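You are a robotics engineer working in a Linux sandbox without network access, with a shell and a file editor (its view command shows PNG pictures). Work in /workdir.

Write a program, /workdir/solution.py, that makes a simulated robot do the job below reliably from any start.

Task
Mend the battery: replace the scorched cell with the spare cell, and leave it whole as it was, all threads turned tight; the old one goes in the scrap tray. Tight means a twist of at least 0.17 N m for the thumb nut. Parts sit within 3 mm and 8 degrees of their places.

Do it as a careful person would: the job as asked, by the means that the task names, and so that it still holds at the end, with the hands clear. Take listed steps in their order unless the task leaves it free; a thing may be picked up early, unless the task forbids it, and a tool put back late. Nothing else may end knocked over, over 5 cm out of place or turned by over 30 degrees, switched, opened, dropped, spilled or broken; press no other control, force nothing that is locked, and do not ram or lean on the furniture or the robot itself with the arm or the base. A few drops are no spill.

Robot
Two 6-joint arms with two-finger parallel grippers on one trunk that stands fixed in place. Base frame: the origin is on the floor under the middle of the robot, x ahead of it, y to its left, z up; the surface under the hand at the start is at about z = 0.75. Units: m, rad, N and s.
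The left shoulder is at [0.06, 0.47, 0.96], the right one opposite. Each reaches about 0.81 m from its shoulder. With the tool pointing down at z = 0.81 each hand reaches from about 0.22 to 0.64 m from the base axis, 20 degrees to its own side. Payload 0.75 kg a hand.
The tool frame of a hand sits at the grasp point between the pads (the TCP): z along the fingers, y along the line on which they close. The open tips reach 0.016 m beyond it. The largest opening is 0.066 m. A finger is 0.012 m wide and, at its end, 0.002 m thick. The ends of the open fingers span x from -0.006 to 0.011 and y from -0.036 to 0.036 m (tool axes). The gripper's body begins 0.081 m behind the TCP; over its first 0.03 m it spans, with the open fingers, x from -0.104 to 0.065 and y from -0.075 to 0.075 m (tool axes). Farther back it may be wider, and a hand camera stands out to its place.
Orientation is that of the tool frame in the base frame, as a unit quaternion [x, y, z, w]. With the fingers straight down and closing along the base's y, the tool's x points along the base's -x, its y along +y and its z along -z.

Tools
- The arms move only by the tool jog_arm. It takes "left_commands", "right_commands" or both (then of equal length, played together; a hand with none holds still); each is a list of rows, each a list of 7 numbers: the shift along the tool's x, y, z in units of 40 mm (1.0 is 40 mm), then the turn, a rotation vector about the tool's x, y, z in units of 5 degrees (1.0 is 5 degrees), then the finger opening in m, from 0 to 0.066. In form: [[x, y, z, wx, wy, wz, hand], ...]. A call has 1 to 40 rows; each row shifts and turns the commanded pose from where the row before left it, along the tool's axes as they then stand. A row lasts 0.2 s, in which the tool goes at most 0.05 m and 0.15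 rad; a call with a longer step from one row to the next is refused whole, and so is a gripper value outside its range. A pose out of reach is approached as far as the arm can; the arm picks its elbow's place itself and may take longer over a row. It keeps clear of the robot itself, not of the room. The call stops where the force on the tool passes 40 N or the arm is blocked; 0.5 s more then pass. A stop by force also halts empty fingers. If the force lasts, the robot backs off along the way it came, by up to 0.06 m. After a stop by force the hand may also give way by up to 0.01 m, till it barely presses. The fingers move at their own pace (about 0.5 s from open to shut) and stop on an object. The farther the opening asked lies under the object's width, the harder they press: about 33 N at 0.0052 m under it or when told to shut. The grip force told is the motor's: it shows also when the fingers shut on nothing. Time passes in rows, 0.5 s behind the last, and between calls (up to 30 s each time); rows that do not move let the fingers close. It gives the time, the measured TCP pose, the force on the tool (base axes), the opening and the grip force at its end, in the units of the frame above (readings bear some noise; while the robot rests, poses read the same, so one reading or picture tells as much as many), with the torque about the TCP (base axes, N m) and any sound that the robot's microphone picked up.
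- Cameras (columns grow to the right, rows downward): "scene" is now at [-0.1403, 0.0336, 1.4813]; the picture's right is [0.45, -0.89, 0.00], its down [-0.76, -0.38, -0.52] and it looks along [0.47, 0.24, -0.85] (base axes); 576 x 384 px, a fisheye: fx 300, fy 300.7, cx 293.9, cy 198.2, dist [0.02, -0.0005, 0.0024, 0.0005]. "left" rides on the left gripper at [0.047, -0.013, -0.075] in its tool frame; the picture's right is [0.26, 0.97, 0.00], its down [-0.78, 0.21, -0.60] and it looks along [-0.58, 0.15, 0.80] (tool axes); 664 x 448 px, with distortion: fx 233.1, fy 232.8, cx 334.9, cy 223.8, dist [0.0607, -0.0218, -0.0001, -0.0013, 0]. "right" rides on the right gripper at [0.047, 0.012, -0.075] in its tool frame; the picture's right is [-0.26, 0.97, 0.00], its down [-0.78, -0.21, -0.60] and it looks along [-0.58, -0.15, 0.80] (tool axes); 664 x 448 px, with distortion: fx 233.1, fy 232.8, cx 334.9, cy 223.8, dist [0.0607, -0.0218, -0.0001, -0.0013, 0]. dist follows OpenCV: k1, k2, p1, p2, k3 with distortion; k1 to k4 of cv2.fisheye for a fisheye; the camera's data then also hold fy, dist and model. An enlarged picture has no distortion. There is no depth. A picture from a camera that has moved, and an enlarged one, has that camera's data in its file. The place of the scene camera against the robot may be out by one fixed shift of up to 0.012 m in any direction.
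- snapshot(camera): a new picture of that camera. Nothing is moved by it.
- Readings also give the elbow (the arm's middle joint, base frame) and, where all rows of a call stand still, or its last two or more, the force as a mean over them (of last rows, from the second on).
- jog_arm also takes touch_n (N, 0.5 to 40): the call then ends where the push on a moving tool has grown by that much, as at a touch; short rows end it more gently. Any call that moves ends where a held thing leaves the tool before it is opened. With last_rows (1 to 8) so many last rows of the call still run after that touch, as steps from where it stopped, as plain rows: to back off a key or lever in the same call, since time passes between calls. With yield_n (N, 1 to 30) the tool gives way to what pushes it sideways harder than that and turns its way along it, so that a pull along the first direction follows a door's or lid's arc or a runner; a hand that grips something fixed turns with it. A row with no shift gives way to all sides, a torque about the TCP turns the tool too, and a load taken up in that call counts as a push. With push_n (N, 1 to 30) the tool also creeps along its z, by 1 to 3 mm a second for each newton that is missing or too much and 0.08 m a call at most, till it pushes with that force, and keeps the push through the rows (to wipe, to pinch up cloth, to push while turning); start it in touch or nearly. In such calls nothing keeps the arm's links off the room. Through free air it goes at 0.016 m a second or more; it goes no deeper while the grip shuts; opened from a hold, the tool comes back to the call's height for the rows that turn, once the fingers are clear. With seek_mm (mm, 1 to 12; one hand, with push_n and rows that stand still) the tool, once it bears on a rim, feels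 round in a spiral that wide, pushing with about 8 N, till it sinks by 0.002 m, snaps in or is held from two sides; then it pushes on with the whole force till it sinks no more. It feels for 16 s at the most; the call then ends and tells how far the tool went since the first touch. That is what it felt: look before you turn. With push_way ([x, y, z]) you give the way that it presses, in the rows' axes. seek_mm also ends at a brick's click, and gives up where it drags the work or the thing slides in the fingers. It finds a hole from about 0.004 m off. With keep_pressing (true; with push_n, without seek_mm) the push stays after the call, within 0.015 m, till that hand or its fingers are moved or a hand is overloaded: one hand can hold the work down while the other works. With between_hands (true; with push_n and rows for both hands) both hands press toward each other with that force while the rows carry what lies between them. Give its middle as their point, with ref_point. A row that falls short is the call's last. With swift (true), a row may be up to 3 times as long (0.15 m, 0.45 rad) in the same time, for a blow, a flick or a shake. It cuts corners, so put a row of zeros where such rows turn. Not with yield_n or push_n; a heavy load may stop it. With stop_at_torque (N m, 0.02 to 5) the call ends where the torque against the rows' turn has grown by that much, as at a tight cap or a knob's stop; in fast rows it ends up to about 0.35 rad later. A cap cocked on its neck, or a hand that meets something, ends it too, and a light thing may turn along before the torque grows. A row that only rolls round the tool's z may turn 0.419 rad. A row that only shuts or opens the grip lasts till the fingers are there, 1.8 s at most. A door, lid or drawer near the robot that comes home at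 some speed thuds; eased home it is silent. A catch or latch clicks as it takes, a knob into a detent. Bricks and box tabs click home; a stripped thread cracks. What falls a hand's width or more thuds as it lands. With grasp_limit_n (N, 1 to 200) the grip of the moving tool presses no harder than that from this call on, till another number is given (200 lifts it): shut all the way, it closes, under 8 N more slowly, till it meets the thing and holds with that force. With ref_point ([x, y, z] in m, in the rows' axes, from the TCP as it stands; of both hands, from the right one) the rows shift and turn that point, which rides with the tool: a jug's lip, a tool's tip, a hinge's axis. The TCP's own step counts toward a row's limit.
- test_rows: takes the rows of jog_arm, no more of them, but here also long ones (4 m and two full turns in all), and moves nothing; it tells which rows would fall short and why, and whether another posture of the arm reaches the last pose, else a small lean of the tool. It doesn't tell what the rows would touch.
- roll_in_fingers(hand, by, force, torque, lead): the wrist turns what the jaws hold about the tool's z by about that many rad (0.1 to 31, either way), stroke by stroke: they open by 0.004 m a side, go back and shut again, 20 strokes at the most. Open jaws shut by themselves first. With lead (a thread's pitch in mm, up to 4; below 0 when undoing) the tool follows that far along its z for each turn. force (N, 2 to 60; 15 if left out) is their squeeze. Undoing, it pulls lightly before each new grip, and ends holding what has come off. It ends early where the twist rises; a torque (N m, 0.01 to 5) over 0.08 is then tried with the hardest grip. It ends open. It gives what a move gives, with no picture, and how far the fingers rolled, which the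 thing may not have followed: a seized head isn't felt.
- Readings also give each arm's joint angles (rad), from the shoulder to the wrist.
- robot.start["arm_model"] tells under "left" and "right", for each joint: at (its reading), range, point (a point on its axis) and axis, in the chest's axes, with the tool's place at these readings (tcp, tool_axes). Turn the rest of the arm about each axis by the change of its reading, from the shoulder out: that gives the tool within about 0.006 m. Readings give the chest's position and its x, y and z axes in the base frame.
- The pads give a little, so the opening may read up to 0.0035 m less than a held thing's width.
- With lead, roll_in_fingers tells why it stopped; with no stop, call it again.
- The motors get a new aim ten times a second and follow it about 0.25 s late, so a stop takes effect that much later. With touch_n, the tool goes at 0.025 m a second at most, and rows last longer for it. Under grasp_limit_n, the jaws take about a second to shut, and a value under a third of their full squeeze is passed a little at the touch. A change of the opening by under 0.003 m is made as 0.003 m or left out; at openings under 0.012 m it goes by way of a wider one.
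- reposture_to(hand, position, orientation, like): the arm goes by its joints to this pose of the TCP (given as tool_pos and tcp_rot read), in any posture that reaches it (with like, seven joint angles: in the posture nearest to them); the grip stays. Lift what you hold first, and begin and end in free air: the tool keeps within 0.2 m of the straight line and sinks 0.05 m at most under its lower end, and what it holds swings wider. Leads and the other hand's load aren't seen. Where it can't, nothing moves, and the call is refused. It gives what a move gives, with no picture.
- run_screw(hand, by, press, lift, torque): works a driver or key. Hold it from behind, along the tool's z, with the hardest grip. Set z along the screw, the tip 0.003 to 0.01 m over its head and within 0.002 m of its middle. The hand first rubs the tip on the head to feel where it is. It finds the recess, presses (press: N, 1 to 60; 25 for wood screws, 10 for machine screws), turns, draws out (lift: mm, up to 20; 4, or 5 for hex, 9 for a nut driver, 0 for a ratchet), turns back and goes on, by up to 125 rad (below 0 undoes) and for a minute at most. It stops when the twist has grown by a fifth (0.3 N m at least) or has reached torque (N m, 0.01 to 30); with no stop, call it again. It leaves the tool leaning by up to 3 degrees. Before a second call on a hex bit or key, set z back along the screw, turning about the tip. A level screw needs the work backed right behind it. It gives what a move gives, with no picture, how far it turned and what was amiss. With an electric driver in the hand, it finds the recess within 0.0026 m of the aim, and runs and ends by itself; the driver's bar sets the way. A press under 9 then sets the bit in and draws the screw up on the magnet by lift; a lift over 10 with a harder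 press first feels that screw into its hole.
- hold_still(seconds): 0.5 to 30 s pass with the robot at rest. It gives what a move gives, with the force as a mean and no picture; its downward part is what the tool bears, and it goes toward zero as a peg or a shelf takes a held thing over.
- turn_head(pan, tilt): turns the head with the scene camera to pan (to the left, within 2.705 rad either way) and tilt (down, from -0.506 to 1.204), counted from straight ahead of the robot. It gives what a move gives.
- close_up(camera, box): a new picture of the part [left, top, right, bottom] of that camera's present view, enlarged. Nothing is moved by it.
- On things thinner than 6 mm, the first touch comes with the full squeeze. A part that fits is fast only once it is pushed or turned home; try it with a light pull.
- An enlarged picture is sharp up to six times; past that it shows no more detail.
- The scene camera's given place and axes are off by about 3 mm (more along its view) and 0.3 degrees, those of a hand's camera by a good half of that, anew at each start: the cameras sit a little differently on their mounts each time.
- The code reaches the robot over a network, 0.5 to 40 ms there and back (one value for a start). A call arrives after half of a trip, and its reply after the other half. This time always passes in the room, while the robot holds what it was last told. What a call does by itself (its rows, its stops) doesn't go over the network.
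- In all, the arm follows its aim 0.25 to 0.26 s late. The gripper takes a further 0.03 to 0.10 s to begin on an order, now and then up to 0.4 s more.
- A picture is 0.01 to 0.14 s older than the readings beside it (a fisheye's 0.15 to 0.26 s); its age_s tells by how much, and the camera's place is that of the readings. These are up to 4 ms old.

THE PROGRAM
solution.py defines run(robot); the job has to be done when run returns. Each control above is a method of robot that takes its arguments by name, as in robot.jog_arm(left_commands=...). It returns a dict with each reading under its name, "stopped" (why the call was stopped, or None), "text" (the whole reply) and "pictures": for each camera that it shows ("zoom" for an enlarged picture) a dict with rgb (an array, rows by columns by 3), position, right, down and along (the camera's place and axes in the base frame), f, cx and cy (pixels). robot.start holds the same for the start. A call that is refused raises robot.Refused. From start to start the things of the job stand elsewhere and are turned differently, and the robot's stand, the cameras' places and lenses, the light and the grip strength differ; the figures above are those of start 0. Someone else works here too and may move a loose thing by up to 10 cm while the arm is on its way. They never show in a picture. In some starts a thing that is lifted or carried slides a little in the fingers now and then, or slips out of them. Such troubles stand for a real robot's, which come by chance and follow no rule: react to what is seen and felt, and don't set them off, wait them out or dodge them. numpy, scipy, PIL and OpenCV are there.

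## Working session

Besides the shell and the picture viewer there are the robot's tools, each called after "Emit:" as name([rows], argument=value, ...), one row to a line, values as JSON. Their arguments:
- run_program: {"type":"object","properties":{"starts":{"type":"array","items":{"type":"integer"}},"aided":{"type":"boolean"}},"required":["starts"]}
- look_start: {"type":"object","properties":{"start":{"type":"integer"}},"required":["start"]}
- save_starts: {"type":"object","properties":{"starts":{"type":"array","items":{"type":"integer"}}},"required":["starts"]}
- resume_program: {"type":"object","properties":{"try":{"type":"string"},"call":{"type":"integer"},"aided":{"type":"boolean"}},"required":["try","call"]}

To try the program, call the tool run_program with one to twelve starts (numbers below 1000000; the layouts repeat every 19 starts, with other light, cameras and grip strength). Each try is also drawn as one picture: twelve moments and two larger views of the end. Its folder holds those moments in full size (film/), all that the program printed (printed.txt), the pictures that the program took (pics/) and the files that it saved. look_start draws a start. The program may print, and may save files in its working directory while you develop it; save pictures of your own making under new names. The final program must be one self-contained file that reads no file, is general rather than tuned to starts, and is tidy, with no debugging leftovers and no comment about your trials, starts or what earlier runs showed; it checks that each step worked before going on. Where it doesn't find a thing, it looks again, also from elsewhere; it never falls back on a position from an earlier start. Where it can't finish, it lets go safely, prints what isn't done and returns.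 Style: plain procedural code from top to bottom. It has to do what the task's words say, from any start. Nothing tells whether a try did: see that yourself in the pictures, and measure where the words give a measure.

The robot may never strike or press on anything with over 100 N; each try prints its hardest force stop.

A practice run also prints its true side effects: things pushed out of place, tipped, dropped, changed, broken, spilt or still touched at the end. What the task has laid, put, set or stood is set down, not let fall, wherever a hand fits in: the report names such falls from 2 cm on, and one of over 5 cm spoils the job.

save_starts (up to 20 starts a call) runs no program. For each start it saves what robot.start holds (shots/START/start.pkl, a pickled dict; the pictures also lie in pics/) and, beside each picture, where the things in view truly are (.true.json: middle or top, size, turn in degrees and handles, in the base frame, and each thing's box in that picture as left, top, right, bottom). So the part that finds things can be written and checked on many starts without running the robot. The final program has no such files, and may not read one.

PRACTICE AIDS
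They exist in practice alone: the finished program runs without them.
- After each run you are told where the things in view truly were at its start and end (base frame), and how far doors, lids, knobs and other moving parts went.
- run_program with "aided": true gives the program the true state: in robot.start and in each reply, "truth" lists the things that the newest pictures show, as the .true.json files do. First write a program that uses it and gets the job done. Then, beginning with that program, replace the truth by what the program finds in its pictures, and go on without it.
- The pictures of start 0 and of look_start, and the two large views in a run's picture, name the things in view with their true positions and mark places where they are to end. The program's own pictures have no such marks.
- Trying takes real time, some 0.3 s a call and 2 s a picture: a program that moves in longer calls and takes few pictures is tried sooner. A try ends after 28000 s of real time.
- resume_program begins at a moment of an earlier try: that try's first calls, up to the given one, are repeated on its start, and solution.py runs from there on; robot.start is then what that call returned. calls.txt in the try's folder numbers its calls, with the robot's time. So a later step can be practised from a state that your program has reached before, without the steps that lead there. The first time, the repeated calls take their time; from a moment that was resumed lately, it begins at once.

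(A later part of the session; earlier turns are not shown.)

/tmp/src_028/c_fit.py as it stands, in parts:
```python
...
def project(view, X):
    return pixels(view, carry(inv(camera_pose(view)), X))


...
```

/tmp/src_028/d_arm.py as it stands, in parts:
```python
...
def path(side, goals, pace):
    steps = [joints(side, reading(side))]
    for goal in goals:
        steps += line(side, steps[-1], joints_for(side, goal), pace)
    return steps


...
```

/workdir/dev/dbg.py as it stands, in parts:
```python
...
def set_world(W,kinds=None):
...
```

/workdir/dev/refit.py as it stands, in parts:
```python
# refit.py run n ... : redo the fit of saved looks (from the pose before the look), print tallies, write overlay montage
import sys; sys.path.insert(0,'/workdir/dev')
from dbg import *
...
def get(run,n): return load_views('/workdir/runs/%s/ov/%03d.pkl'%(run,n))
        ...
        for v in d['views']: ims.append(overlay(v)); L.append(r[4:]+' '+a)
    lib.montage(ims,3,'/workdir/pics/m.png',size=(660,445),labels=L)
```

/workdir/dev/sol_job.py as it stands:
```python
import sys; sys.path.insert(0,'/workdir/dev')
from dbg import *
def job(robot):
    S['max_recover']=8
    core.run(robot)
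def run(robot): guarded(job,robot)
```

Emit:
run_program(starts=[76,77,79,80,87,90,95,96,98,103,106,109])

```text
start 76: the program ran to its end; ended at 362 s after 274 calls; force stops 0; side effects: none; picture: runs/032_start76/film.png
truly, at the start (base frame, m): lithium cell middle [0.4, -0.053, 0.798], turned -90.0 degrees; lithium cell middle [0.4, -0.091, 0.798], turned -90.0 degrees; spare cell middle [0.316, 0.106, 0.788], turned -173.0 degrees; lithium cell middle [0.4, -0.167, 0.798], turned -90.0 degrees; contact board middle [0.4, -0.11, 0.842], turned -90.0 degrees; pack cover middle [0.4, -0.11, 0.837], turned -90.0 degrees; thumb nut middle [0.4, -0.022, 0.848], turned -90.0 degrees; thumb nut middle [0.4, -0.198, 0.848], turned -90.0 degrees; scorched cell middle [0.4, -0.129, 0.798], turned -90.0 degrees; scrap top [0.329, 0.251, 0.754], turned -89.0 degrees; battery pack holder middle [0.4, -0.11, 0.801], turned -90.0 degrees; scrap tray middle [0.329, 0.251, 0.764], turned -89.0 degrees; repair board middle [0.38, -0.08, 0.76], turned -90.0 degrees; barrel power plug middle [0.57, 0.047, 0.761], turned -124.0 degrees; motor power cord middle [0.563, 0.242, 0.758]; barrel power jack middle [0.596, 0.029, 0.76], turned -124.0 degrees
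truly, at the end (base frame, m): lithium cell middle [0.399, -0.053, 0.798], turned -89.0 degrees; lithium cell middle [0.4, -0.091, 0.798], turned -89.0 degrees; spare cell middle [0.316, 0.106, 0.788], turned -173.0 degrees; contact board middle [0.4, -0.11, 0.842], turned -89.0 degrees; pack cover middle [0.4, -0.11, 0.837], turned -89.0 degrees; thumb nut middle [0.383, -0.012, 0.848], turned -49.0 degrees; thumb nut middle [0.401, -0.198, 0.848], turned -89.0 degrees; scorched cell middle [0.4, -0.129, 0.798], turned -89.0 degrees; scrap top [0.329, 0.251, 0.754], turned -89.0 degrees; battery pack leaflet middle [0.345, -0.516, 0.883], turned -92.0 degrees; scrap tray middle [0.329, 0.251, 0.764], turned -89.0 degrees; battery pack holder middle [0.4, -0.11, 0.801], turned -89.0 degrees; repair board middle [0.38, -0.08, 0.76], turned -90.0 degrees
Trouble: the nut on the red post slipped out.
Trouble: the nut on the red post is not where it was thought to be.
Trouble: the right arm was stopped on its way: dropped.
Trouble: the left arm was stopped on its way: dropped.
Trouble: the nut on the red post is not where it was thought to be.
Trouble: the left arm was stopped on its way: dropped.
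Trouble: the left arm was stopped on its way: dropped.
Trouble: the right arm was stopped on its way: dropped.
Gave up, as no hand has a way to move the nut on the red post. Not done: again; again.

start 77: the program ran to its end; ended at 337 s after 315 calls; force stops 0; side effects: none; picture: runs/032_start77/film.png
truly, at the start (base frame, m): spare cell middle [0.27, -0.058, 0.788], turned -102.0 degrees; contact board middle [0.35, -0.06, 0.842], turned -90.0 degrees; pack cover middle [0.35, -0.06, 0.837], turned -90.0 degrees; thumb nut middle [0.35, 0.028, 0.848], turned -90.0 degrees; thumb nut middle [0.35, -0.148, 0.848], turned -90.0 degrees; scrap top [0.348, 0.28, 0.754], turned -78.0 degrees; battery pack holder middle [0.35, -0.06, 0.801], turned -90.0 degrees; repair board middle [0.33, -0.03, 0.76], turned -90.0 degrees; table tennis ball middle [0.587, -0.13, 0.816], turned -90.0 degrees; small plastic cup middle [0.587, -0.13, 0.774], turned -90.0 degrees; scrap tray middle [0.348, 0.28, 0.764], turned -78.0 degrees; yellow link wire middle [0.581, -0.044, 0.755]; taped wire joint middle [0.541, 0.046, 0.755], turned -104.0 degrees; white return wire middle [0.588, -0.023, 0.754]; barrel power plug middle [0.52, 0.097, 0.761], turned -124.0 degrees; barrel power jack middle [0.546, 0.079, 0.76], turned -124.0 degrees
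truly, at the end (base frame, m): spare cell middle [0.27, -0.058, 0.788], turned -102.0 degrees; contact board middle [0.351, -0.06, 0.842], turned -89.0 degrees; pack cover middle [0.351, -0.06, 0.837], turned -89.0 degrees; thumb nut middle [0.35, 0.028, 0.848], turned -89.0 degrees; thumb nut middle [0.249, -0.144, 0.763], turned -90.0 degrees; scrap top [0.348, 0.28, 0.754], turned -78.0 degrees; battery pack leaflet middle [0.312, -0.513, 0.883], turned -81.0 degrees; scrap tray middle [0.348, 0.28, 0.764], turned -78.0 degrees; battery pack holder middle [0.351, -0.06, 0.801], turned -89.0 degrees; motor power cord middle [0.513, 0.292, 0.758]; table tennis ball middle [0.565, -0.395, 0.774], turned -90.0 degrees; bench power switch middle [0.525, 0.5, 0.781], turned to 10.0 degrees (shut -10.0, open 10.0)
truly, parts that move: bench power switch turns from -10 (shut) to 10 (open) degrees: 10 at the start, 10 to 10 on the way, 10 at the end
Trouble: the nut on the black post slipped out.
Trouble: the right arm was stopped on its way: dropped.
Trouble: the right arm was stopped on its way: dropped.
Trouble: the right arm was stopped on its way: dropped.
Trouble: the right arm was stopped on its way: dropped.
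Gave up, as the nut on the black post was not found. Not done: again; again; again; again.

start 79: the program ran to its end; ended at 135 s after 97 calls; force stops 0; side effects: none; picture: runs/032_start79/film.png
truly, at the start (base frame, m): lithium cell middle [0.4, -0.041, 0.798], turned -90.0 degrees; spare cell middle [0.329, -0.061, 0.788], turned -70.0 degrees; lithium cell middle [0.4, -0.117, 0.798], turned -90.0 degrees; contact board middle [0.4, -0.06, 0.842], turned -90.0 degrees; pack cover middle [0.4, -0.06, 0.837], turned -90.0 degrees; thumb nut middle [0.4, 0.028, 0.848], turned -90.0 degrees; thumb nut middle [0.4, -0.148, 0.848], turned -90.0 degrees; scorched cell middle [0.4, -0.079, 0.798], turned -90.0 degrees; scrap top [0.384, 0.299, 0.754], turned -81.0 degrees; battery pack holder middle [0.4, -0.06, 0.801], turned -90.0 degrees; repair board middle [0.38, -0.03, 0.76], turned -90.0 degrees; table tennis ball middle [0.637, -0.13, 0.816], turned -90.0 degrees; small plastic cup middle [0.637, -0.13, 0.774], turned -90.0 degrees; taped wire joint middle [0.591, 0.046, 0.755], turned -104.0 degrees; yellow link wire middle [0.631, -0.044, 0.755]; barrel power plug middle [0.57, 0.097, 0.761], turned -124.0 degrees
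truly, at the end (base frame, m): lithium cell middle [0.4, -0.003, 0.798], turned -90.0 degrees; lithium cell middle [0.4, -0.041, 0.798], turned -90.0 degrees; spare cell middle [0.329, -0.062, 0.788], turned -70.0 degrees; lithium cell middle [0.4, -0.117, 0.798], turned -90.0 degrees; contact board middle [0.4, -0.06, 0.842], turned -90.0 degrees; pack cover middle [0.4, -0.06, 0.837], turned -90.0 degrees; thumb nut middle [0.539, -0.022, 0.756], turned -64.0 degrees; thumb nut middle [0.4, -0.148, 0.848], turned -90.0 degrees; scorched cell middle [0.4, -0.079, 0.798], turned -90.0 degrees; scrap top [0.384, 0.299, 0.754], turned -81.0 degrees; battery pack leaflet middle [0.389, -0.523, 0.883], turned -89.0 degrees; scrap tray middle [0.384, 0.299, 0.764], turned -81.0 degrees
Trouble: the nut on the red post slipped out.
Gave up, as no hand has a way to move the nut on the red post. Not done: again; again; again; again; again; again; again.

start 80: the program ran to its end; ended at 176 s after 145 calls; force stops 0; side effects: none; picture: runs/032_start80/film.png
truly, at the start (base frame, m): spare cell middle [0.307, 0.08, 0.788], turned -179.0 degrees; contact board middle [0.35, -0.06, 0.842], turned -90.0 degrees; pack cover middle [0.35, -0.06, 0.837], turned -90.0 degrees; thumb nut middle [0.35, 0.028, 0.848], turned -90.0 degrees; thumb nut middle [0.35, -0.148, 0.848], turned -90.0 degrees; scrap top [0.276, 0.273, 0.754], turned -103.0 degrees; motor power cord middle [0.513, 0.292, 0.758]; scrap tray middle [0.276, 0.273, 0.764], turned -103.0 degrees; barrel power jack middle [0.546, 0.079, 0.76], turned -124.0 degrees; battery pack holder middle [0.35, -0.06, 0.801], turned -90.0 degrees; red spare wire middle [0.58, 0.084, 0.759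]; orange extension wire middle [0.584, 0.083, 0.76]; taped wire joint middle [0.541, 0.046, 0.755], turned -104.0 degrees; brown extension wire middle [0.585, 0.081, 0.76]; repair board middle [0.33, -0.03, 0.76], turned -90.0 degrees; wire coupler middle [0.644, 0.098, 0.753], turned -173.0 degrees
truly, at the end (base frame, m): lithium cell middle [0.351, -0.003, 0.798], turned -90.0 degrees; lithium cell middle [0.351, -0.041, 0.798], turned -90.0 degrees; spare cell middle [0.307, 0.08, 0.788], turned -179.0 degrees; lithium cell middle [0.351, -0.117, 0.798], turned -90.0 degrees; contact board middle [0.351, -0.06, 0.842], turned -90.0 degrees; pack cover middle [0.351, -0.06, 0.837], turned -90.0 degrees; thumb nut middle [0.35, 0.028, 0.848], turned -90.0 degrees; thumb nut middle [0.276, -0.135, 0.762], turned -46.0 degrees; scorched cell middle [0.351, -0.079, 0.798], turned -90.0 degrees; scrap top [0.276, 0.273, 0.754], turned -103.0 degrees; battery pack leaflet middle [0.327, -0.506, 0.883], turned -94.0 degrees; scrap tray middle [0.276, 0.273, 0.764], turned -103.0 degrees; battery pack holder middle [0.351, -0.06, 0.801], turned -90.0 degrees; motor power cord middle [0.513, 0.292, 0.758]
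truly, parts that move: bench power switch turns from -10 (shut) to 10 (open) degrees: 10 at the start, 10 to 10 on the way, 10 at the end
Trouble: the nut on the black post slipped out.
Trouble: the right arm was stopped on its way: dropped.
Gave up, as no hand has a way to move the nut on the black post. Not done: again; again; again; again; again; again.

start 87: the program ran to its end; ended at 188 s after 165 calls; force stops 0; side effects: none; picture: runs/032_start87/film.png
truly, at the start (base frame, m): lithium cell middle [0.45, -0.103, 0.798], turned -90.0 degrees; lithium cell middle [0.45, -0.141, 0.798], turned -90.0 degrees; spare cell middle [0.383, -0.206, 0.788], turned 141.0 degrees; lithium cell middle [0.45, -0.217, 0.798], turned -90.0 degrees; contact board middle [0.45, -0.16, 0.842], turned -90.0 degrees; pack cover middle [0.45, -0.16, 0.837], turned -90.0 degrees; thumb nut middle [0.45, -0.072, 0.848], turned -90.0 degrees; thumb nut middle [0.45, -0.248, 0.848], turned -90.0 degrees; scorched cell middle [0.45, -0.179, 0.798], turned -90.0 degrees; scrap top [0.423, 0.178, 0.754], turned -82.0 degrees; battery pack holder middle [0.45, -0.16, 0.801], turned -90.0 degrees; scrap tray middle [0.423, 0.178, 0.764], turned -82.0 degrees; repair board middle [0.43, -0.13, 0.76], turned -90.0 degrees; barrel power plug middle [0.62, -0.003, 0.761], turned -124.0 degrees
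truly, at the end (base frame, m): spare cell middle [0.383, -0.206, 0.788], turned 141.0 degrees; lithium cell middle [0.45, -0.217, 0.798], turned -90.0 degrees; contact board middle [0.45, -0.16, 0.842], turned -90.0 degrees; pack cover middle [0.45, -0.16, 0.837], turned -90.0 degrees; thumb nut middle [0.412, -0.052, 0.77], turned -48.0 degrees; thumb nut middle [0.45, -0.248, 0.848], turned -90.0 degrees; scrap top [0.423, 0.178, 0.754], turned -82.0 degrees; battery pack holder middle [0.45, -0.16, 0.801], turned -90.0 degrees; scrap tray middle [0.423, 0.178, 0.764], turned -82.0 degrees; repair board middle [0.43, -0.13, 0.76], turned -90.0 degrees; battery pack leaflet middle [0.44, -0.619, 0.883], turned -97.0 degrees
Trouble: the right arm was stopped on its way: dropped.
Trouble: the right arm was stopped on its way: dropped.
Gave up, as the nut on the red post was not found. Not done: again; again; again; again; again; again; again.

start 90: the program ran to its end; ended at 338 s after 270 calls; force stops 0; side effects: none; picture: runs/032_start90/film.png
truly, at the start (base frame, m): spare cell middle [0.366, -0.012, 0.788], turned 66.0 degrees; contact board middle [0.4, -0.16, 0.842], turned -90.0 degrees; pack cover middle [0.4, -0.16, 0.837], turned -90.0 degrees; thumb nut middle [0.4, -0.072, 0.848], turned -90.0 degrees; thumb nut middle [0.4, -0.248, 0.848], turned -90.0 degrees; scrap top [0.352, 0.167, 0.754], turned -69.0 degrees; scrap tray middle [0.352, 0.167, 0.764], turned -69.0 degrees; battery pack holder middle [0.4, -0.16, 0.801], turned -90.0 degrees; repair board middle [0.38, -0.13, 0.76], turned -90.0 degrees; motor power cord middle [0.563, 0.192, 0.758]; table tennis ball middle [0.637, -0.23, 0.816], turned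 -90.0 degrees; barrel power plug middle [0.57, -0.003, 0.761], turned -124.0 degrees; small plastic cup middle [0.637, -0.23, 0.774], turned -90.0 degrees; barrel power jack middle [0.596, -0.021, 0.76], turned -124.0 degrees; yellow link wire middle [0.631, -0.144, 0.755]; white return wire middle [0.638, -0.123, 0.754]
truly, at the end (base frame, m): lithium cell middle [0.401, -0.103, 0.798], turned -90.0 degrees; lithium cell middle [0.401, -0.141, 0.798], turned -90.0 degrees; spare cell middle [0.366, -0.012, 0.788], turned 66.0 degrees; lithium cell middle [0.401, -0.217, 0.798], turned -90.0 degrees; contact board middle [0.401, -0.16, 0.842], turned -90.0 degrees; pack cover middle [0.401, -0.16, 0.837], turned -90.0 degrees; thumb nut middle [0.4, -0.072, 0.848], turned -90.0 degrees; thumb nut middle [0.294, -0.221, 0.757], turned -130.0 degrees; scorched cell middle [0.401, -0.179, 0.798], turned -90.0 degrees; scrap top [0.352, 0.167, 0.754], turned -69.0 degrees; battery pack holder middle [0.401, -0.16, 0.801], turned -90.0 degrees; scrap tray middle [0.352, 0.167, 0.764], turned -69.0 degrees; battery pack leaflet middle [0.365, -0.625, 0.883], turned -88.0 degrees; repair board middle [0.38, -0.13, 0.76], turned -90.0 degrees
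truly, parts that move: bench power switch turns from -10 (shut) to 10 (open) degrees: 10 at the start, 10 to 10 on the way, 10 at the end
Trouble: the right arm was stopped on its way: dropped.
Trouble: the right arm was stopped on its way: dropped.
Trouble: the right arm was stopped on its way: dropped.
Trouble: the right arm was stopped on its way: dropped.
Trouble: the right arm was stopped on its way: dropped.
Trouble: the right arm was stopped on its way: dropped.
Trouble: the right arm was stopped on its way: dropped.
Trouble: the right arm was stopped on its way: dropped.

start 95: the program ran to its end; ended at 468 s after 404 calls; force stops 0; side effects: none; picture: runs/032_start95/film.png
truly, at the start (base frame, m): spare cell middle [0.316, 0.106, 0.788], turned -173.0 degrees; contact board middle [0.4, -0.11, 0.842], turned -90.0 degrees; pack cover middle [0.4, -0.11, 0.837], turned -90.0 degrees; thumb nut middle [0.4, -0.022, 0.848], turned -90.0 degrees; thumb nut middle [0.4, -0.198, 0.848], turned -90.0 degrees; scrap top [0.329, 0.251, 0.754], turned -89.0 degrees; scrap tray middle [0.329, 0.251, 0.764], turned -89.0 degrees; battery pack holder middle [0.4, -0.11, 0.801], turned -90.0 degrees; repair board middle [0.38, -0.08, 0.76], turned -90.0 degrees; barrel power plug middle [0.57, 0.047, 0.761], turned -124.0 degrees; motor power cord middle [0.563, 0.242, 0.758]; barrel power jack middle [0.596, 0.029, 0.76], turned -124.0 degrees; red spare wire middle [0.63, 0.034, 0.759]; orange extension wire middle [0.634, 0.033, 0.76]; brown extension wire middle [0.635, 0.031, 0.76]; table tennis ball middle [0.637, -0.18, 0.816], turned -90.0 degrees
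truly, at the end (base frame, m): lithium cell middle [0.4, -0.053, 0.798], turned -89.0 degrees; lithium cell middle [0.401, -0.091, 0.798], turned -89.0 degrees; spare cell middle [0.495, -0.178, 0.764], turned -88.0 degrees; lithium cell middle [0.402, -0.166, 0.798], turned -88.0 degrees; contact board middle [0.542, -0.162, 0.761], turned -88.0 degrees; pack cover middle [0.544, -0.162, 0.756], turned -87.0 degrees; thumb nut middle [0.259, -0.014, 0.756], turned -93.0 degrees; thumb nut middle [0.334, -0.194, 0.762], turned 86.0 degrees; scorched cell middle [0.329, 0.242, 0.763], turned -179.0 degrees; scrap top [0.329, 0.251, 0.754], turned -89.0 degrees; battery pack leaflet middle [0.345, -0.516, 0.883], turned -92.0 degrees; scrap tray middle [0.329, 0.251, 0.764], turned -89.0 degrees; battery pack holder middle [0.401, -0.11, 0.801], turned -89.0 degrees; repair board middle [0.38, -0.079, 0.76], turned -90.0 degrees
truly, parts that move: bench power switch turns from -10 (shut) to 10 (open) degrees: 10 at the start, 10 to 10 on the way, 10 at the end
Trouble: the board slipped out.
Trouble: the board slipped out.
Trouble: the scorched cell slipped out.
Trouble: the right arm was stopped on its way: dropped.
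Gave up, as no hand has a way to move the spare cell. Not done: put in the spare cell; put the lid on; put on and tighten the nut on the black post; put on and tighten the nut on the red post.

start 96: the program ran to its end; ended at 495 s after 415 calls; force stops 0; side effects: none; picture: runs/032_start96/film.png
truly, at the start (base frame, m): spare cell middle [0.27, -0.058, 0.788], turned -102.0 degrees; contact board middle [0.35, -0.06, 0.842], turned -90.0 degrees; pack cover middle [0.35, -0.06, 0.837], turned -90.0 degrees; thumb nut middle [0.35, 0.028, 0.848], turned -90.0 degrees; thumb nut middle [0.35, -0.148, 0.848], turned -90.0 degrees; scrap top [0.348, 0.28, 0.754], turned -78.0 degrees; battery pack holder middle [0.35, -0.06, 0.801], turned -90.0 degrees; repair board middle [0.33, -0.03, 0.76], turned -90.0 degrees; table tennis ball middle [0.587, -0.13, 0.816], turned -90.0 degrees; scrap tray middle [0.348, 0.28, 0.764], turned -78.0 degrees; small plastic cup middle [0.587, -0.13, 0.774], turned -90.0 degrees; yellow link wire middle [0.581, -0.044, 0.755]; taped wire joint middle [0.541, 0.046, 0.755], turned -104.0 degrees; white return wire middle [0.588, -0.023, 0.754]; barrel power plug middle [0.52, 0.097, 0.761], turned -124.0 degrees; motor power cord middle [0.513, 0.292, 0.758]
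truly, at the end (base frame, m): lithium cell middle [0.351, -0.003, 0.798], turned -90.0 degrees; lithium cell middle [0.351, -0.041, 0.798], turned -90.0 degrees; lithium cell middle [0.351, -0.117, 0.798], turned -90.0 degrees; contact board middle [0.478, -0.132, 0.761], turned -91.0 degrees; pack cover middle [0.478, -0.132, 0.756], turned -91.0 degrees; thumb nut middle [0.369, 0.106, 0.762], turned -150.0 degrees; thumb nut middle [0.287, 0.019, 0.762], turned -143.0 degrees; scorched cell middle [0.343, 0.278, 0.763], turned 11.0 degrees; scrap top [0.348, 0.28, 0.754], turned -78.0 degrees; battery pack leaflet middle [0.312, -0.513, 0.883], turned -81.0 degrees; scrap tray middle [0.348, 0.28, 0.764], turned -78.0 degrees; motor power cord middle [0.513, 0.292, 0.758]; battery pack holder middle [0.351, -0.06, 0.801], turned -90.0 degrees; table tennis ball middle [0.565, -0.395, 0.774], turned -90.0 degrees; bench power switch middle [0.525, 0.5, 0.781], turned to 10.0 degrees (shut -10.0, open 10.0); table tennis ball middle [0.548, -0.48, 0.774], turned -90.0 degrees
truly, parts that move: bench power switch turns from -10 (shut) to 10 (open) degrees: 10 at the start, 10 to 10 on the way, 10 at the end
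Trouble: the board slipped out.
Trouble: the scorched cell slipped out.
Trouble: the right arm was stopped on its way: dropped.
Gave up, as the spare cell was not found. Not done: put in the spare cell; put the lid on; put on and tighten the nut on the black post; put on and tighten the nut on the red post.

start 98: the program ran to its end; ended at 451 s after 371 calls; force stops 0; side effects: none; picture: runs/032_start98/film.png
truly, at the start (base frame, m): spare cell middle [0.329, -0.061, 0.788], turned -70.0 degrees; contact board middle [0.4, -0.06, 0.842], turned -90.0 degrees; pack cover middle [0.4, -0.06, 0.837], turned -90.0 degrees; thumb nut middle [0.4, 0.028, 0.848], turned -90.0 degrees; thumb nut middle [0.4, -0.148, 0.848], turned -90.0 degrees; scrap top [0.384, 0.299, 0.754], turned -81.0 degrees; scrap tray middle [0.384, 0.299, 0.764], turned -81.0 degrees; battery pack holder middle [0.4, -0.06, 0.801], turned -90.0 degrees; repair board middle [0.38, -0.03, 0.76], turned -90.0 degrees; barrel power plug middle [0.57, 0.097, 0.761], turned -124.0 degrees; motor power cord middle [0.563, 0.292, 0.758]; barrel power jack middle [0.596, 0.079, 0.76], turned -124.0 degrees; red spare wire middle [0.63, 0.084, 0.759]; orange extension wire middle [0.634, 0.083, 0.76]; brown extension wire middle [0.635, 0.081, 0.76]; table tennis ball middle [0.637, -0.13, 0.816], turned -90.0 degrees
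truly, at the end (base frame, m): lithium cell middle [0.399, -0.003, 0.798], turned -89.0 degrees; lithium cell middle [0.4, -0.041, 0.798], turned -89.0 degrees; spare cell middle [0.28, -0.064, 0.774], turned -79.0 degrees; lithium cell middle [0.401, -0.117, 0.798], turned -89.0 degrees; contact board middle [0.25, -0.076, 0.761], turned -88.0 degrees; pack cover middle [0.25, -0.076, 0.756], turned -88.0 degrees; thumb nut middle [0.335, 0.112, 0.762], turned -121.0 degrees; thumb nut middle [0.334, -0.13, 0.762], turned -118.0 degrees; scorched cell middle [0.385, 0.295, 0.763], turned -172.0 degrees; scrap top [0.384, 0.299, 0.754], turned -81.0 degrees; battery pack leaflet middle [0.389, -0.523, 0.883], turned -89.0 degrees; scrap tray middle [0.384, 0.299, 0.764], turned -81.0 degrees; battery pack holder middle [0.4, -0.06, 0.801], turned -89.0 degrees
truly, parts that move: bench power switch turns from -10 (shut) to 10 (open) degrees: 10 at the start, 10 to 10 on the way, 10 at the end
Trouble: the right arm was stopped on its way: dropped.
Trouble: the scorched cell slipped out.
Trouble: the right arm was stopped on its way: dropped.
Gave up, as the spare cell was not found. Not done: put in the spare cell; put the lid on; put on and tighten the nut on the black post; put on and tighten the nut on the red post.

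start 103: the program ran to its end; ended at 517 s after 453 calls; force stops 50, the hardest at 56 N; side effects: none; picture: runs/032_start103/film.png
truly, at the start (base frame, m): lithium cell middle [0.4, 0.047, 0.798], turned -90.0 degrees; lithium cell middle [0.4, 0.009, 0.798], turned -90.0 degrees; spare cell middle [0.317, 0.079, 0.788], turned 47.0 degrees; lithium cell middle [0.4, -0.067, 0.798], turned -90.0 degrees; contact board middle [0.4, -0.01, 0.842], turned -90.0 degrees; pack cover middle [0.4, -0.01, 0.837], turned -90.0 degrees; thumb nut middle [0.4, 0.078, 0.848], turned -90.0 degrees; thumb nut middle [0.4, -0.098, 0.848], turned -90.0 degrees; scorched cell middle [0.4, -0.029, 0.798], turned -90.0 degrees; scrap top [0.331, 0.344, 0.754], turned -78.0 degrees; battery pack holder middle [0.4, -0.01, 0.801], turned -90.0 degrees; repair board middle [0.38, 0.02, 0.76], turned -90.0 degrees; table tennis ball middle [0.637, -0.08, 0.816], turned -90.0 degrees; small plastic cup middle [0.637, -0.08, 0.774], turned -90.0 degrees; yellow link wire middle [0.631, 0.006, 0.755]; scrap tray middle [0.331, 0.344, 0.764], turned -78.0 degrees
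truly, at the end (base frame, m): lithium cell middle [0.394, 0.062, 0.798], turned -88.0 degrees; lithium cell middle [0.395, 0.023, 0.798], turned -88.0 degrees; spare cell middle [0.154, -0.105, 0.055], turned 37.0 degrees; lithium cell middle [0.397, -0.052, 0.798], turned -88.0 degrees; contact board middle [0.535, -0.075, 0.761], turned -89.0 degrees; pack cover middle [0.534, -0.075, 0.756], turned -89.0 degrees; thumb nut middle [0.336, 0.155, 0.762], turned 168.0 degrees; thumb nut middle [0.329, -0.089, 0.762], turned 104.0 degrees; scorched cell middle [0.333, 0.34, 0.763], turned -168.0 degrees; scrap top [0.33, 0.343, 0.754], turned -79.0 degrees; battery pack leaflet middle [0.394, -0.467, 0.883], turned -91.0 degrees; scrap tray middle [0.33, 0.343, 0.764], turned -79.0 degrees
truly, parts that move: bench power switch turns from -10 (shut) to 10 (open) degrees: 10 at the start, 10 to 10 on the way, 10 at the end
Trouble: the right arm was stopped on its way: dropped.
Trouble: the right arm was stopped on its way: dropped.
Trouble: the scorched cell is not where it was thought to be.
Trouble: the left arm fell short.
Trouble: the left arm fell short.
Trouble: the left arm was stopped on its way: dropped.
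Gave up, as the spare cell was not found. Not done: put in the spare cell; put the lid on; put on and tighten the nut on the black post; put on and tighten the nut on the red post.

start 106: the program ran to its end; ended at 361 s after 322 calls; force stops 0; side effects: bp burnt was dropped, not set down; picture: runs/032_start106/film.png
truly, at the start (base frame, m): lithium cell middle [0.45, -0.103, 0.798], turned -90.0 degrees; lithium cell middle [0.45, -0.141, 0.798], turned -90.0 degrees; spare cell middle [0.383, -0.206, 0.788], turned 141.0 degrees; lithium cell middle [0.45, -0.217, 0.798], turned -90.0 degrees; contact board middle [0.45, -0.16, 0.842], turned -90.0 degrees; pack cover middle [0.45, -0.16, 0.837], turned -90.0 degrees; thumb nut middle [0.45, -0.072, 0.848], turned -90.0 degrees; thumb nut middle [0.45, -0.248, 0.848], turned -90.0 degrees; scorched cell middle [0.45, -0.179, 0.798], turned -90.0 degrees; scrap top [0.423, 0.178, 0.754], turned -82.0 degrees; scrap tray middle [0.423, 0.178, 0.764], turned -82.0 degrees; battery pack holder middle [0.45, -0.16, 0.801], turned -90.0 degrees; repair board middle [0.43, -0.13, 0.76], turned -90.0 degrees; barrel power plug middle [0.62, -0.003, 0.761], turned -124.0 degrees; motor power cord middle [0.613, 0.192, 0.758]; barrel power jack middle [0.646, -0.021, 0.76], turned -124.0 degrees
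truly, at the end (base frame, m): lithium cell middle [0.449, -0.103, 0.798], turned -88.0 degrees; lithium cell middle [0.45, -0.141, 0.798], turned -88.0 degrees; spare cell middle [0.383, -0.205, 0.788], turned 141.0 degrees; lithium cell middle [0.453, -0.217, 0.798], turned -88.0 degrees; contact board middle [0.306, -0.108, 0.761], turned -88.0 degrees; pack cover middle [0.305, -0.108, 0.756], turned -88.0 degrees; thumb nut middle [0.369, -0.027, 0.762], turned -154.0 degrees; thumb nut middle [0.299, -0.25, 0.756], turned -106.0 degrees; scorched cell middle [0.343, -0.07, 0.759], turned 179.0 degrees; scrap top [0.423, 0.178, 0.754], turned -82.0 degrees; scrap tray middle [0.423, 0.178, 0.764], turned -82.0 degrees; battery pack holder middle [0.451, -0.16, 0.801], turned -88.0 degrees; battery pack leaflet middle [0.44, -0.619, 0.883], turned -97.0 degrees; repair board middle [0.43, -0.129, 0.76], turned -90.0 degrees
Trouble: the board slipped out.
Trouble: the right arm was stopped on its way: dropped.
Gave up, as the scorched cell was not found. Not done: lay the scorched cell in the tray; put in the spare cell; put the lid on; put on and tighten the nut on the black post; put on and tighten the nut on the red post.

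start 109: the program ran to its end; ended at 411 s after 363 calls; force stops 0; side effects: none; picture: runs/032_start109/film.png
truly, at the start (base frame, m): spare cell middle [0.366, -0.012, 0.788], turned 66.0 degrees; contact board middle [0.4, -0.16, 0.842], turned -90.0 degrees; pack cover middle [0.4, -0.16, 0.837], turned -90.0 degrees; thumb nut middle [0.4, -0.072, 0.848], turned -90.0 degrees; thumb nut middle [0.4, -0.248, 0.848], turned -90.0 degrees; scrap top [0.352, 0.167, 0.754], turned -69.0 degrees; scrap tray middle [0.352, 0.167, 0.764], turned -69.0 degrees; battery pack holder middle [0.4, -0.16, 0.801], turned -90.0 degrees; repair board middle [0.38, -0.13, 0.76], turned -90.0 degrees; barrel power plug middle [0.57, -0.003, 0.761], turned -124.0 degrees; motor power cord middle [0.563, 0.192, 0.758]; barrel power jack middle [0.596, -0.021, 0.76], turned -124.0 degrees; taped wire joint middle [0.591, -0.054, 0.755], turned -104.0 degrees; red spare wire middle [0.63, -0.016, 0.759]; orange extension wire middle [0.634, -0.017, 0.76]; brown extension wire middle [0.635, -0.019, 0.76]
truly, at the end (base frame, m): lithium cell middle [0.401, -0.103, 0.798], turned -89.0 degrees; lithium cell middle [0.401, -0.141, 0.798], turned -89.0 degrees; spare cell middle [0.547, -0.162, 0.769], turned 99.0 degrees; lithium cell middle [0.402, -0.217, 0.798], turned -89.0 degrees; contact board middle [0.533, -0.193, 0.761], turned -90.0 degrees; pack cover middle [0.533, -0.193, 0.756], turned -90.0 degrees; thumb nut middle [0.258, -0.016, 0.756], turned -89.0 degrees; thumb nut middle [0.331, -0.255, 0.762], turned 11.0 degrees; scorched cell middle [0.344, 0.178, 0.763], turned -158.0 degrees; scrap top [0.352, 0.167, 0.754], turned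 -69.0 degrees; scrap tray middle [0.352, 0.167, 0.764], turned -69.0 degrees; battery pack holder middle [0.401, -0.16, 0.801], turned -89.0 degrees; battery pack leaflet middle [0.365, -0.625, 0.883], turned -88.0 degrees; repair board middle [0.38, -0.13, 0.76], turned -90.0 degrees
truly, parts that move: bench power switch turns from -10 (shut) to 10 (open) degrees: 10 at the start, 10 to 10 on the way, 10 at the end
Trouble: the board slipped out.
Trouble: the right arm was stopped on its way: dropped.
Trouble: the scorched cell is not where it was thought to be.
Trouble: the right arm was stopped on its way: dropped.
Gave up, as no hand has a way to move the spare cell. Not done: put in the spare cell; put the lid on; put on and tighten the nut on the black post; put on and tighten the nut on the red post.
```

```bash
cd /workdir && cp dev/sol_job.py solution.py; for n in 76 77 79 80 87 95 96 98 103 106 109; do r=runs/032_start$n; echo "$n $(grep DROP $r/out.txt | tail -1 | sed 's/  */ /g' | cut -c1-130) :: $(awk '/DROP/{s=""} /guess#/{ if(!s) s=$3} END{print s}' $r/out.txt)"; done; ls runs/032_start76/pics | tail -4; ls runs/032_start76/film | tr '\n' ' '
```

```text
76  264 350.8 DROP ('carry', 'nut on the red post') 33 of 40 (387.5 -10.1 872.1 | z-axis az -157 pol 0.2, x az -178.5) :: guess#98
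77  222 280.1 DROP ('carry', 'nut on the black post') 16 of 38 (314.6 -145.5 873.1 | z-axis az 81 pol 1.3, x az 58.4) :: guess#75
79  86 123.8 DROP ('lift', 'nut on the red post') 5 of 5 (409.4 33.9 894.9 | z-axis az -72 pol 1.1, x az 0.9) :: guess#20
80  136 164.7 DROP ('carry', 'nut on the black post') 15 of 21 (332.6 -130.4 947.8 | z-axis az -64 pol 1.0, x az -18.7) :: guess#40
87  102 142.8 DROP ('carry', 'nut on the red post') 19 of 36 (403.3 -63.5 872.5 | z-axis az -63 pol 0.5, x az 92.9) :: guess#30
95  394 458.8 DROP ('carry', 'spare cell') 21 of 21 (396.1 -119.5 850.7 | z-axis az -73 pol 1.0, x az 28.8) :: guess#128
96  382 450.9 DROP ('carry', 'spare cell') 5 of 8 (322.9 -72.5 844.8 | z-axis az 20 pol 0.3, x az 53.7) :: guess#122
98  338 409.0 DROP ('carry', 'spare cell') 3 of 7 (354.8 -52.6 844.3 | z-axis az 14 pol 0.2, x az 26.3) :: guess#113
103  423 477.1 DROP ('carry', 'spare cell') 10 of 13 (395.5 -12.8 886.9 | z-axis az 19 pol 0.5, x az -19.7) :: guess#156
106  266 319.8 DROP ('carry', 'scorched cell') 10 of 15 (367.6 -129.7 886.8 | z-axis az 151 pol 0.5, x az -28.6) :: guess#70
109  353 402.8 DROP ('carry', 'spare cell') 12 of 16 (396.2 -173.1 907.9 | z-axis az -94 pol 0.4, x az 16.1) :: guess#141
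308_zoom.json
308_zoom.png
309_zoom.json
309_zoom.png
00_0s.png 01_14s.png 02_42s.png 03_72s.png 04_95s.png 05_113s.png 06_140s.png 07_183s.png 08_233s.png 09_289s.png 10_323s.png 11_362s.png 
```

```bash
cd /workdir && cat > dev/crop.py <<'E'
import sys; sys.path.insert(0,'/workdir/dev')
from refit import *
items=[a.split(':') for a in sys.argv[1:]]; ims=[]
for run,n,x,y,z in items:
    import glob
    d=get(run,int(n)); set_world(d['world']); v=d['views'][0]
    u=project(v,A([float(x),float(y),float(z)])); s=np.linalg.norm(project(v,A([float(x),float(y)+0.09,float(z)]))-u)
    im=cv2.getRectSubPix(np.clip(v['rgb'],0,255).astype(np.uint8),(int(2*s),int(2*s)),tuple(map(float,u)))
    im=cv2.resize(im,(300,300),interpolation=cv2.INTER_CUBIC); cv2.putText(im,run[-3:],(4,16),0,0.5,(255,0,255),1); ims.append(im)
while len(ims)%4: ims.append(0*ims[0])
cv2.imwrite('/workdir/pics/m.png',np.vstack([np.hstack(ims[i:i+4]) for i in range(0,len(ims),4)])[...,::-1])
E
python dev/crop.py 032_start76:98:.383:-.012:.848 032_start77:75:.249:-.144:.763 032_start79:20:.539:-.022:.756 032_start80:40:.276:-.135:.762 032_start87:30:.412:-.052:.77 032_start95:128:.495:-.178:.764 032_start96:122:.32:-.07:.77 032_start98:113:.28:-.064:.774 032_start106:70:.343:-.07:.759 032_start109:141:.547:-.162:.769
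```

```text
(no output)
```

View /workdir/pics/m.png

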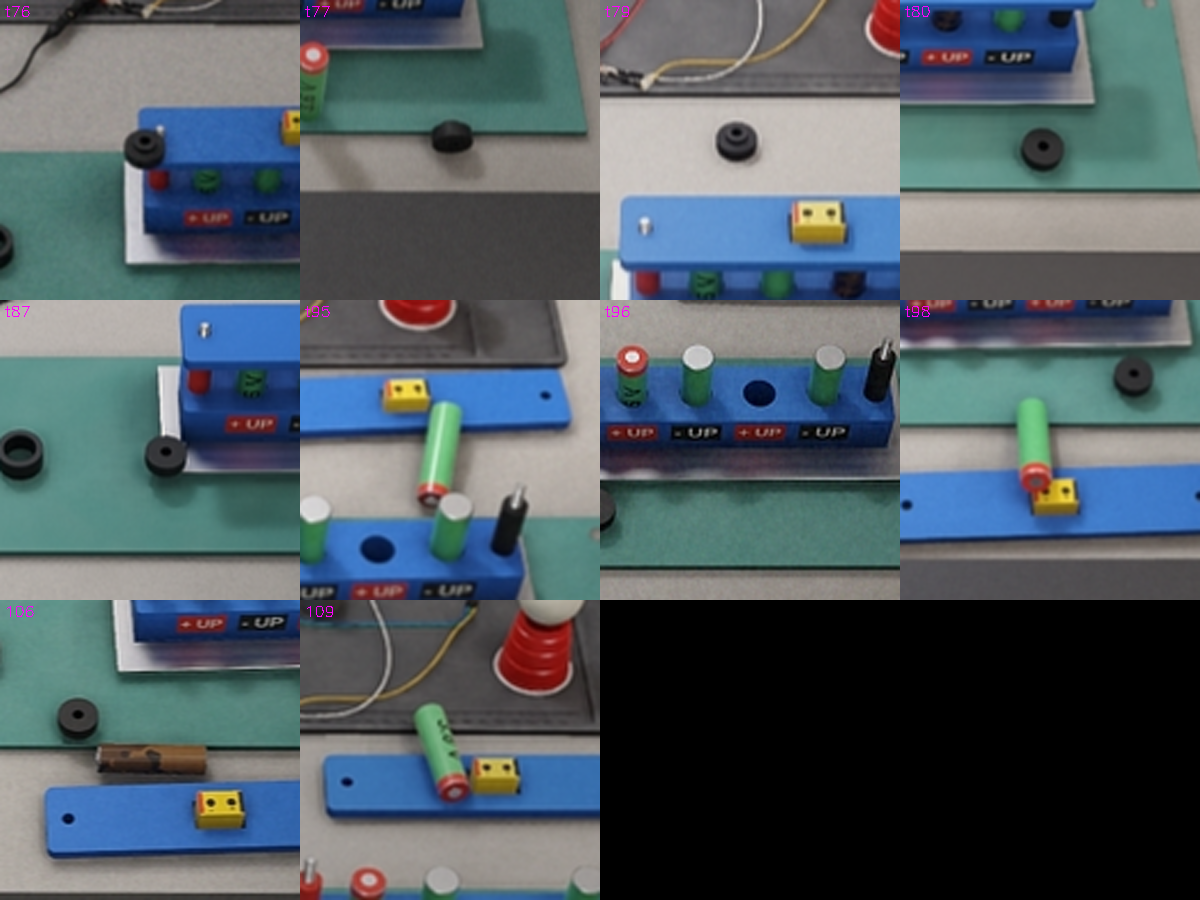

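```bash
cd /workdir && for n in 76 79 80 87 95 98 106 109; do r=runs/032_start$n; echo "== $n"; awk '/DROP/{delete a; k=0} /guess#/{a[k++]=$0} END{for(i=0;i<k;i++) print a[i]}' $r/out.txt | grep -v -E ' (mat|holder|tray|board) True' | grep -E "$(grep DROP $r/out.txt | tail -1 | sed "s/.*', '//; s/').*//")" | sed 's/  */ /g; s/nut on the //; s/| z-axis//' | cut -d' ' -f2,4- | cut -c1-150 | head -4; done; echo; grep -n -E 'STOPPED|PRINT|STEP|PLAN|DROP' runs/032_start103/out.txt | sed 's/  */ /g' | cut -c1-170 | awk '/STOPPED/{c++; if(c>4 && c<48) next} {print}' | tail -24
```

```text
== 76
272 guess#102 red post False (0.0 0.0 9000.0  az 90 pol 0.0, x az 0.0) TRIED 4/50 0/53
273 guess#103 red post False (0.0 0.0 9000.0  az 0 pol 0.0, x az 0.0) TRIED 0/0 0/0 0/0 0/0
274 guess#104 red post True (451.2 -8.8 756.0  az 179 pol 0.0, x az 1.4) Nred 21/21 TRIED 21/21 7/14 16/16 21/21 21/21
== 79
94 guess#24 red post False (0.0 0.0 9000.0  az -91 pol 0.0, x az 0.0) TRIED 0/55 0/60
95 guess#25 red post False (0.0 0.0 9000.0  az 0 pol 0.0, x az 0.0) TRIED 0/0 0/0 0/0 0/0
96 guess#26 red post False (0.0 0.0 9000.0  az 0 pol 0.0, x az 0.0) TRIED 0/0 0/0 0/0 0/0
97 guess#27 red post True (542.6 -14.2 750.0  az -3 pol 0.0, x az -0.7) Nred 61/61 TRIED 9/61 61/61 61/61 61/61 61/61
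== 80
144 guess#44 black post False (0.0 0.0 9000.0  az -89 pol 0.0, x az 0.0) TRIED 0/55 0/60
145 guess#45 black post True (274.5 -130.3 756.0  az -179 pol 0.0, x az -0.7) Nblack 61/61 TRIED 61/61 61/61 61/61 61/61 61/61
== 87
110 guess#34 red post False (0.0 0.0 9000.0  az -90 pol 0.0, x az -0.0) TRIED 0/58 0/60
111 guess#35 red post True (411.3 -61.8 756.0  az 154 pol 0.0, x az -0.1) Nred 47/47 TRIED 14/58 47/47 45/45 45/45 47/47
112 guess#36 red post False (0.0 0.0 9000.0  az 0 pol 0.0, x az 0.0) TRIED 0/0 0/0 0/0 0/0
113 guess#37 red post False (0.0 0.0 9000.0  az 0 pol 0.0, x az 0.0) TRIED 0/0 0/0 0/0 0/0
== 95
403 guess#134 spare cell False (0.0 0.0 9000.0  az 90 pol 0.0, x az 0.0) TRIED 0/107 0/112
404 guess#135 spare cell True (494.2 -172.6 759.6  az 168 pol 98.8, x az -14.6) spare 131/145 TRIED 53/163 55/134 115/146 68/138 143/146
== 98
347 guess#119 spare cell False (0.0 0.0 9000.0  az 90 pol 0.0, x az -0.0) TRIED 0/104 0/109
348 guess#120 spare cell False (0.0 0.0 9000.0  az 1 pol 0.0, x az 0.0) TRIED 19/150 32/116 82/124 58/141 87/127
351 guess#121 spare cell False (0.0 0.0 9000.0  az 90 pol 0.0, x az -0.0) TRIED 0/104 0/109
352 guess#122 spare cell False (0.0 0.0 9000.0  az -82 pol 0.0, x az 0.0) TRIED 16/152 33/116 79/124 58/141 87/127
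== 106
278 guess#79 scorched cell False (0.0 0.0 9000.0  az -90 pol 0.0, x az 0.0) TRIED 0/75 0/80
279 guess#80 scorched cell False (0.0 0.0 9000.0  az 89 pol 0.0, x az -0.0) TRIED 12/98 20/79 0/0 0/0 31/80
280 guess#81 scorched cell False (0.0 0.0 9000.0  az 91 pol 0.0, x az 0.0) TRIED 2/132 9/101 35/106 36/110 37/107
281 guess#82 scorched cell False (0.0 0.0 9000.0  az 90 pol 0.0, x az -0.0) TRIED 15/89 21/52 0/0 0/0 25/51
== 109
362 guess#147 spare cell False (0.0 0.0 9000.0  az 90 pol 0.0, x az 0.0) TRIED 0/107 0/112
363 guess#148 spare cell True (553.9 -159.3 759.1  az -171 pol 89.7, x az 145.2) spare 86/106 TRIED 4/131 9/67 48/127 87/105 106/106

207: 203 265.3 STEP find_scorched
209: 206 265.3 STEP scrap_the_old_cell
210: 206 265.3 PLAN scorched cell 18 right from (403.4 -24.6 826.5 yaw 90 lean -10 q [ 50 55 56 8 61 -41]) to mat (340.2 -39.7 816.8 yaw 60 lean -10 q [56 46 76 1 48 -2])
225: 219 292.8 DROP ('carry', 'scorched cell') 5 of 11 (370.9 -33.3 846.3 | z-axis az 44 pol 1.4, x az -15.4)
227: 221 295.4 PRINT Trouble: the right arm was stopped on its way: dropped.
283: 270 328.4 PLAN scorched cell 18 left from (363.2 -38.2 812.7 yaw 0 lean -60 q [ -75 66 58 68 62 -118]) to tray (338.0 326.0 772.1 yaw -77 lean 30 q [-39 43 100 18 63
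303: 287 352.2 PRINT Trouble: the scorched cell is not where it was thought to be.
315: 294 356.6 PLAN scorched cell 18 left from (255.1 334.0 1088.6 yaw -35 lean 0 q [-35 -12 97 -3 94 -3]) to tray (338.0 322.9 769.5 yaw -77 lean 46 q [-43 52 91 22 78 1
321: 299 361.4 STOPPED jog_arm stopped in row 4 (left hand): the force on the tool passed its limit at 44 N (the readings are from after the stop); the commanded pose is 
323: 300 363.2 STOPPED jog_arm stopped in row 4 (left hand): the force on the tool passed its limit at 42 N (the readings are from after the stop); the commanded pose is 
325: 301 364.5 STOPPED jog_arm stopped in row 4 (left hand): the force on the tool passed its limit at 41 N (the readings are from after the stop); the commanded pose is 
327: 302 365.8 STOPPED jog_arm stopped in row 4 (left hand): the force on the tool passed its limit at 42 N (the readings are from after the stop); the commanded pose is 
425: 368 430.9 STOPPED jog_arm stopped in row 5 (left hand): the force on the tool passed its limit at 41 N (the readings are from after the stop); the commanded pose is 
427: 369 432.5 STOPPED jog_arm stopped in row 5 (left hand): the force on the tool passed its limit at 40 N (the readings are from after the stop); the commanded pose is 
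430: 372 434.1 STOPPED jog_arm stopped in row 8 (left hand): the force on the tool passed its limit at 40 N (the readings are from after the stop); the commanded pose is 
434: 377 440.4 PRINT Trouble: the left arm fell short.
438: 379 444.9 PRINT Trouble: the left arm fell short.
454: 391 444.9 PLAN scorched cell 18 left from (275.8 328.3 1074.1 yaw -35 lean 9 q [-34 -3 92 -2 99 -2]) to tray (338.6 331.0 765.0 yaw -77 lean 40 q [-41 49 96 22 71 18
470: 407 459.2 STEP put_in spare cell
471: 407 459.2 PLAN spare cell 1 left from (311.0 97.4 816.8 yaw -60 lean -10 q [-56 37 92 -3 40 1]) to holder (398.8 -8.9 826.5 yaw -75 lean -10 q [-53 61 45 -6 64 20]) 
489: 423 477.1 DROP ('carry', 'spare cell') 10 of 13 (395.5 -12.8 886.9 | z-axis az 19 pol 0.5, x az -19.7)
492: 425 479.5 PRINT Trouble: the left arm was stopped on its way: dropped.
529: 452 512.7 PRINT Gave up, as the spare cell was not found. Not done: put in the spare cell; put the lid on; put on and tighten the nut on the black post; put on and t
530: 452 512.7 STEP take_hands_clear
```

```bash
cd /workdir && sed -n '283,324p' runs/032_start103/out.txt | sed 's/  */ /g; s/TRIED.*//' | grep -v -E 'guess#.* (mat|holder|tray|board|nut|spare)' | cut -d' ' -f2,4- | cut -c1-190
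```

```text
270 PLAN scorched cell 18 left from (363.2 -38.2 812.7 yaw 0 lean -60 q [ -75 66 58 68 62 -118]) to tray (338.0 326.0 772.1 yaw -77 lean 30 q [-39 43 100 18 63 21]) True cpu 0.3
270 REACH left scorched cell
270 travel left (363.2 -38.2 852.7 yaw 0 lean -60 q [ -75 62 59 66 64 -114])
271 move left 5 miss [ 0.9 -0.2 0. 0.3 0.1 -0. ] F [-1.9 11. 2.7] Tz -0.03 gap 66.0 
272 look#105 left d [ 0.6 -0.6 1.1 0.1 0.1 -0.3] holder[-0.4 0.7 0. 0. 0. -0.1] board[ 2.1 -0. -0. -0. -0. -1.1] scorched[-0.5 3.4 -0. -0. -0. -2.8] | mat 17/18 holder 511/548 first 74/85 se
273 move left 1 miss [-0.2 -1.1 0.2 0. 0. -0.1] F [ 2.3 -12.3 -4.6] Tz -0.05 gap 33.0 
274 look#106 left d [ 0.3 -0.7 -0.3 0.1 0. 0.1] holder[ 0. -0.9 0. 0. 0. 0. ] board[ 0.3 -0.6 -0. -0. -0. 0.1] scorched[ 1.3 -1.3 -0. -0. -0. -1.6] | mat 22/22 holder 523/578 first 67/67 sec
275 move left 2 miss [ 0.5 0.6 -0.5 -0.2 -0. 0.3] F [-2.9 10.8 4.7] Tz -0.05 gap 33.0 {'pace': 0.008}
277 look#107 left d [ 0.2 -1.9 0.2 0.1 -0.2 0. ] holder[ 0.1 -1.1 0. 0. 0. -0. ] scorched[-2.1 -1. -0. -0. -0. 0.6] | mat 32/34 holder 623/713 fourth 33/34 scorched 109/123
278 move left 1 miss [ 1.1 -0.4 0.5 0.1 -0.4 -0.2] F [ 2.4 -6. -4.9] Tz 0.06 gap 33.0 {'pace': 0.01}
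279 move left 1 miss [ 0.8 -0.3 0.9 -0.2 -0.1 0.1] F [ 2.3 -8.5 -5.2] Tz 0.03 gap 33.0 {'pace': 0.01}
280 move left 1 miss [ 0.2 0.4 -0.4 0.1 0. -0.3] F [ 0.4 -2.4 -0.4] Tz -0.00 gap 33.0 {'pace': 0.01}
282 grip left 0 F [ 1.3 1.5 -0.8] Tz 0.01 gap 17.0
282 LIFT scorched cell
283 move left 1 miss [-0.3 0.3 -1.7 0. 0. 0.1] F [ 3.5 -10.9 -7.1] Tz 0.01 gap 17.0 {'pace': 0.008, 'touching': True}
285 look#108 left d [ 0.4 1.2 -0.1 -0.1 0.3 0. ] holder[ 0.2 0.5 -0. 0. 0. 0. ] board[ 0.7 -0.3 0. 0. -0. -0.1] scorched[1. 0.1 1.1 0.1 1.2 0.1] | mat 20/21 holder 737/814 first 74/84 second
285 SET_DOWN left scorched cell tray
285 travel left (338.3 324.6 792.7 yaw -77 lean 29 q [-38 39 102 17 64 23])
286 move left 5 miss [-1.1 -2.6 -0.4 -0.8 0.2 0. ] F [ 0.8 -1.4 2.9] Tz -0.02 gap 17.0 
287 look#109 left d [ 0.4 0.2 -0.5 0.5 -0.1 0.2] scorched[ 1.7 0.5 1.4 0. -1.6 0. ] | mat 14/14 tray 33/33 scorched 41/80
287 PRINT Trouble: the scorched cell is not where it was thought to be.
287 RECOVER
288 guess#110 scorched cell True (332.9 345.6 777.2 | z-axis az 103 pol 108.0, x az 100.2) scorched 55/74 
288 travel left (256.6 332.3 1090.0 yaw -35 lean -0 q [-35 -12 96 -3 94 -3])
289 move left 5 miss [-1.5 1.6 -1.4 -0. 0.2 -0. ] F [ 0.8 -0.5 -4.2] Tz 0.01 gap 17.0 
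294 PLAN scorched cell 18 left from (255.1 334.0 1088.6 yaw -35 lean 0 q [-35 -12 97 -3 94 -3]) to tray (338.0 322.9 769.5 yaw -77 lean 46 q [-43 52 91 22 78 17]) True cpu 0.0
294 SET_DOWN left scorched cell tray
294 travel left (338.0 322.9 789.5 yaw -77 lean 46 q [-43 49 91 22 81 18])
295 move left 5 miss [ 0.3 -1.9 0.4 0.1 -0.1 0.1] F [-4.3 5.3 2.5] Tz 0.05 gap 17.0 
296 look#118 left d [ 0.7 2. 1.1 -1.1 0.2 0.4] tray[ 0.1 1.3 -0. 0. 0. 0.2] scorched[ 0.5 -0.2 -1.3 0.4 -2.2 -0.4] | tray 57/57 scorched 51/74
298 look#119 left d [-0. 0.2 -0. -0.1 -0. -0.3] scorched[ 1. -0.3 -3. -0.4 -2.8 0.1] | tray 58/58 scorched 76/110
299 STOPPED jog_arm stopped in row 4 (left hand): the force on the tool passed its limit at 44 N (the readings are from after the stop); the commanded pose is now the measured one
299 move left 1 miss [ 4.6 -3.3 21.7 -1.9 0. -1. ] F [ 1.3 -1.4 6.9] Tz 0.17 gap 17.0 {'pace': 0.01}
300 STOPPED jog_arm stopped in row 4 (left hand): the force on the tool passed its limit at 42 N (the readings are from after the stop); the commanded pose is now the measured one
300 move left 1 miss [ 4.9 -3.4 21.7 -1.9 -0.1 -1.2] F [ 1. -0.3 3.9] Tz 0.13 gap 17.0 {'pace': 0.01}
```

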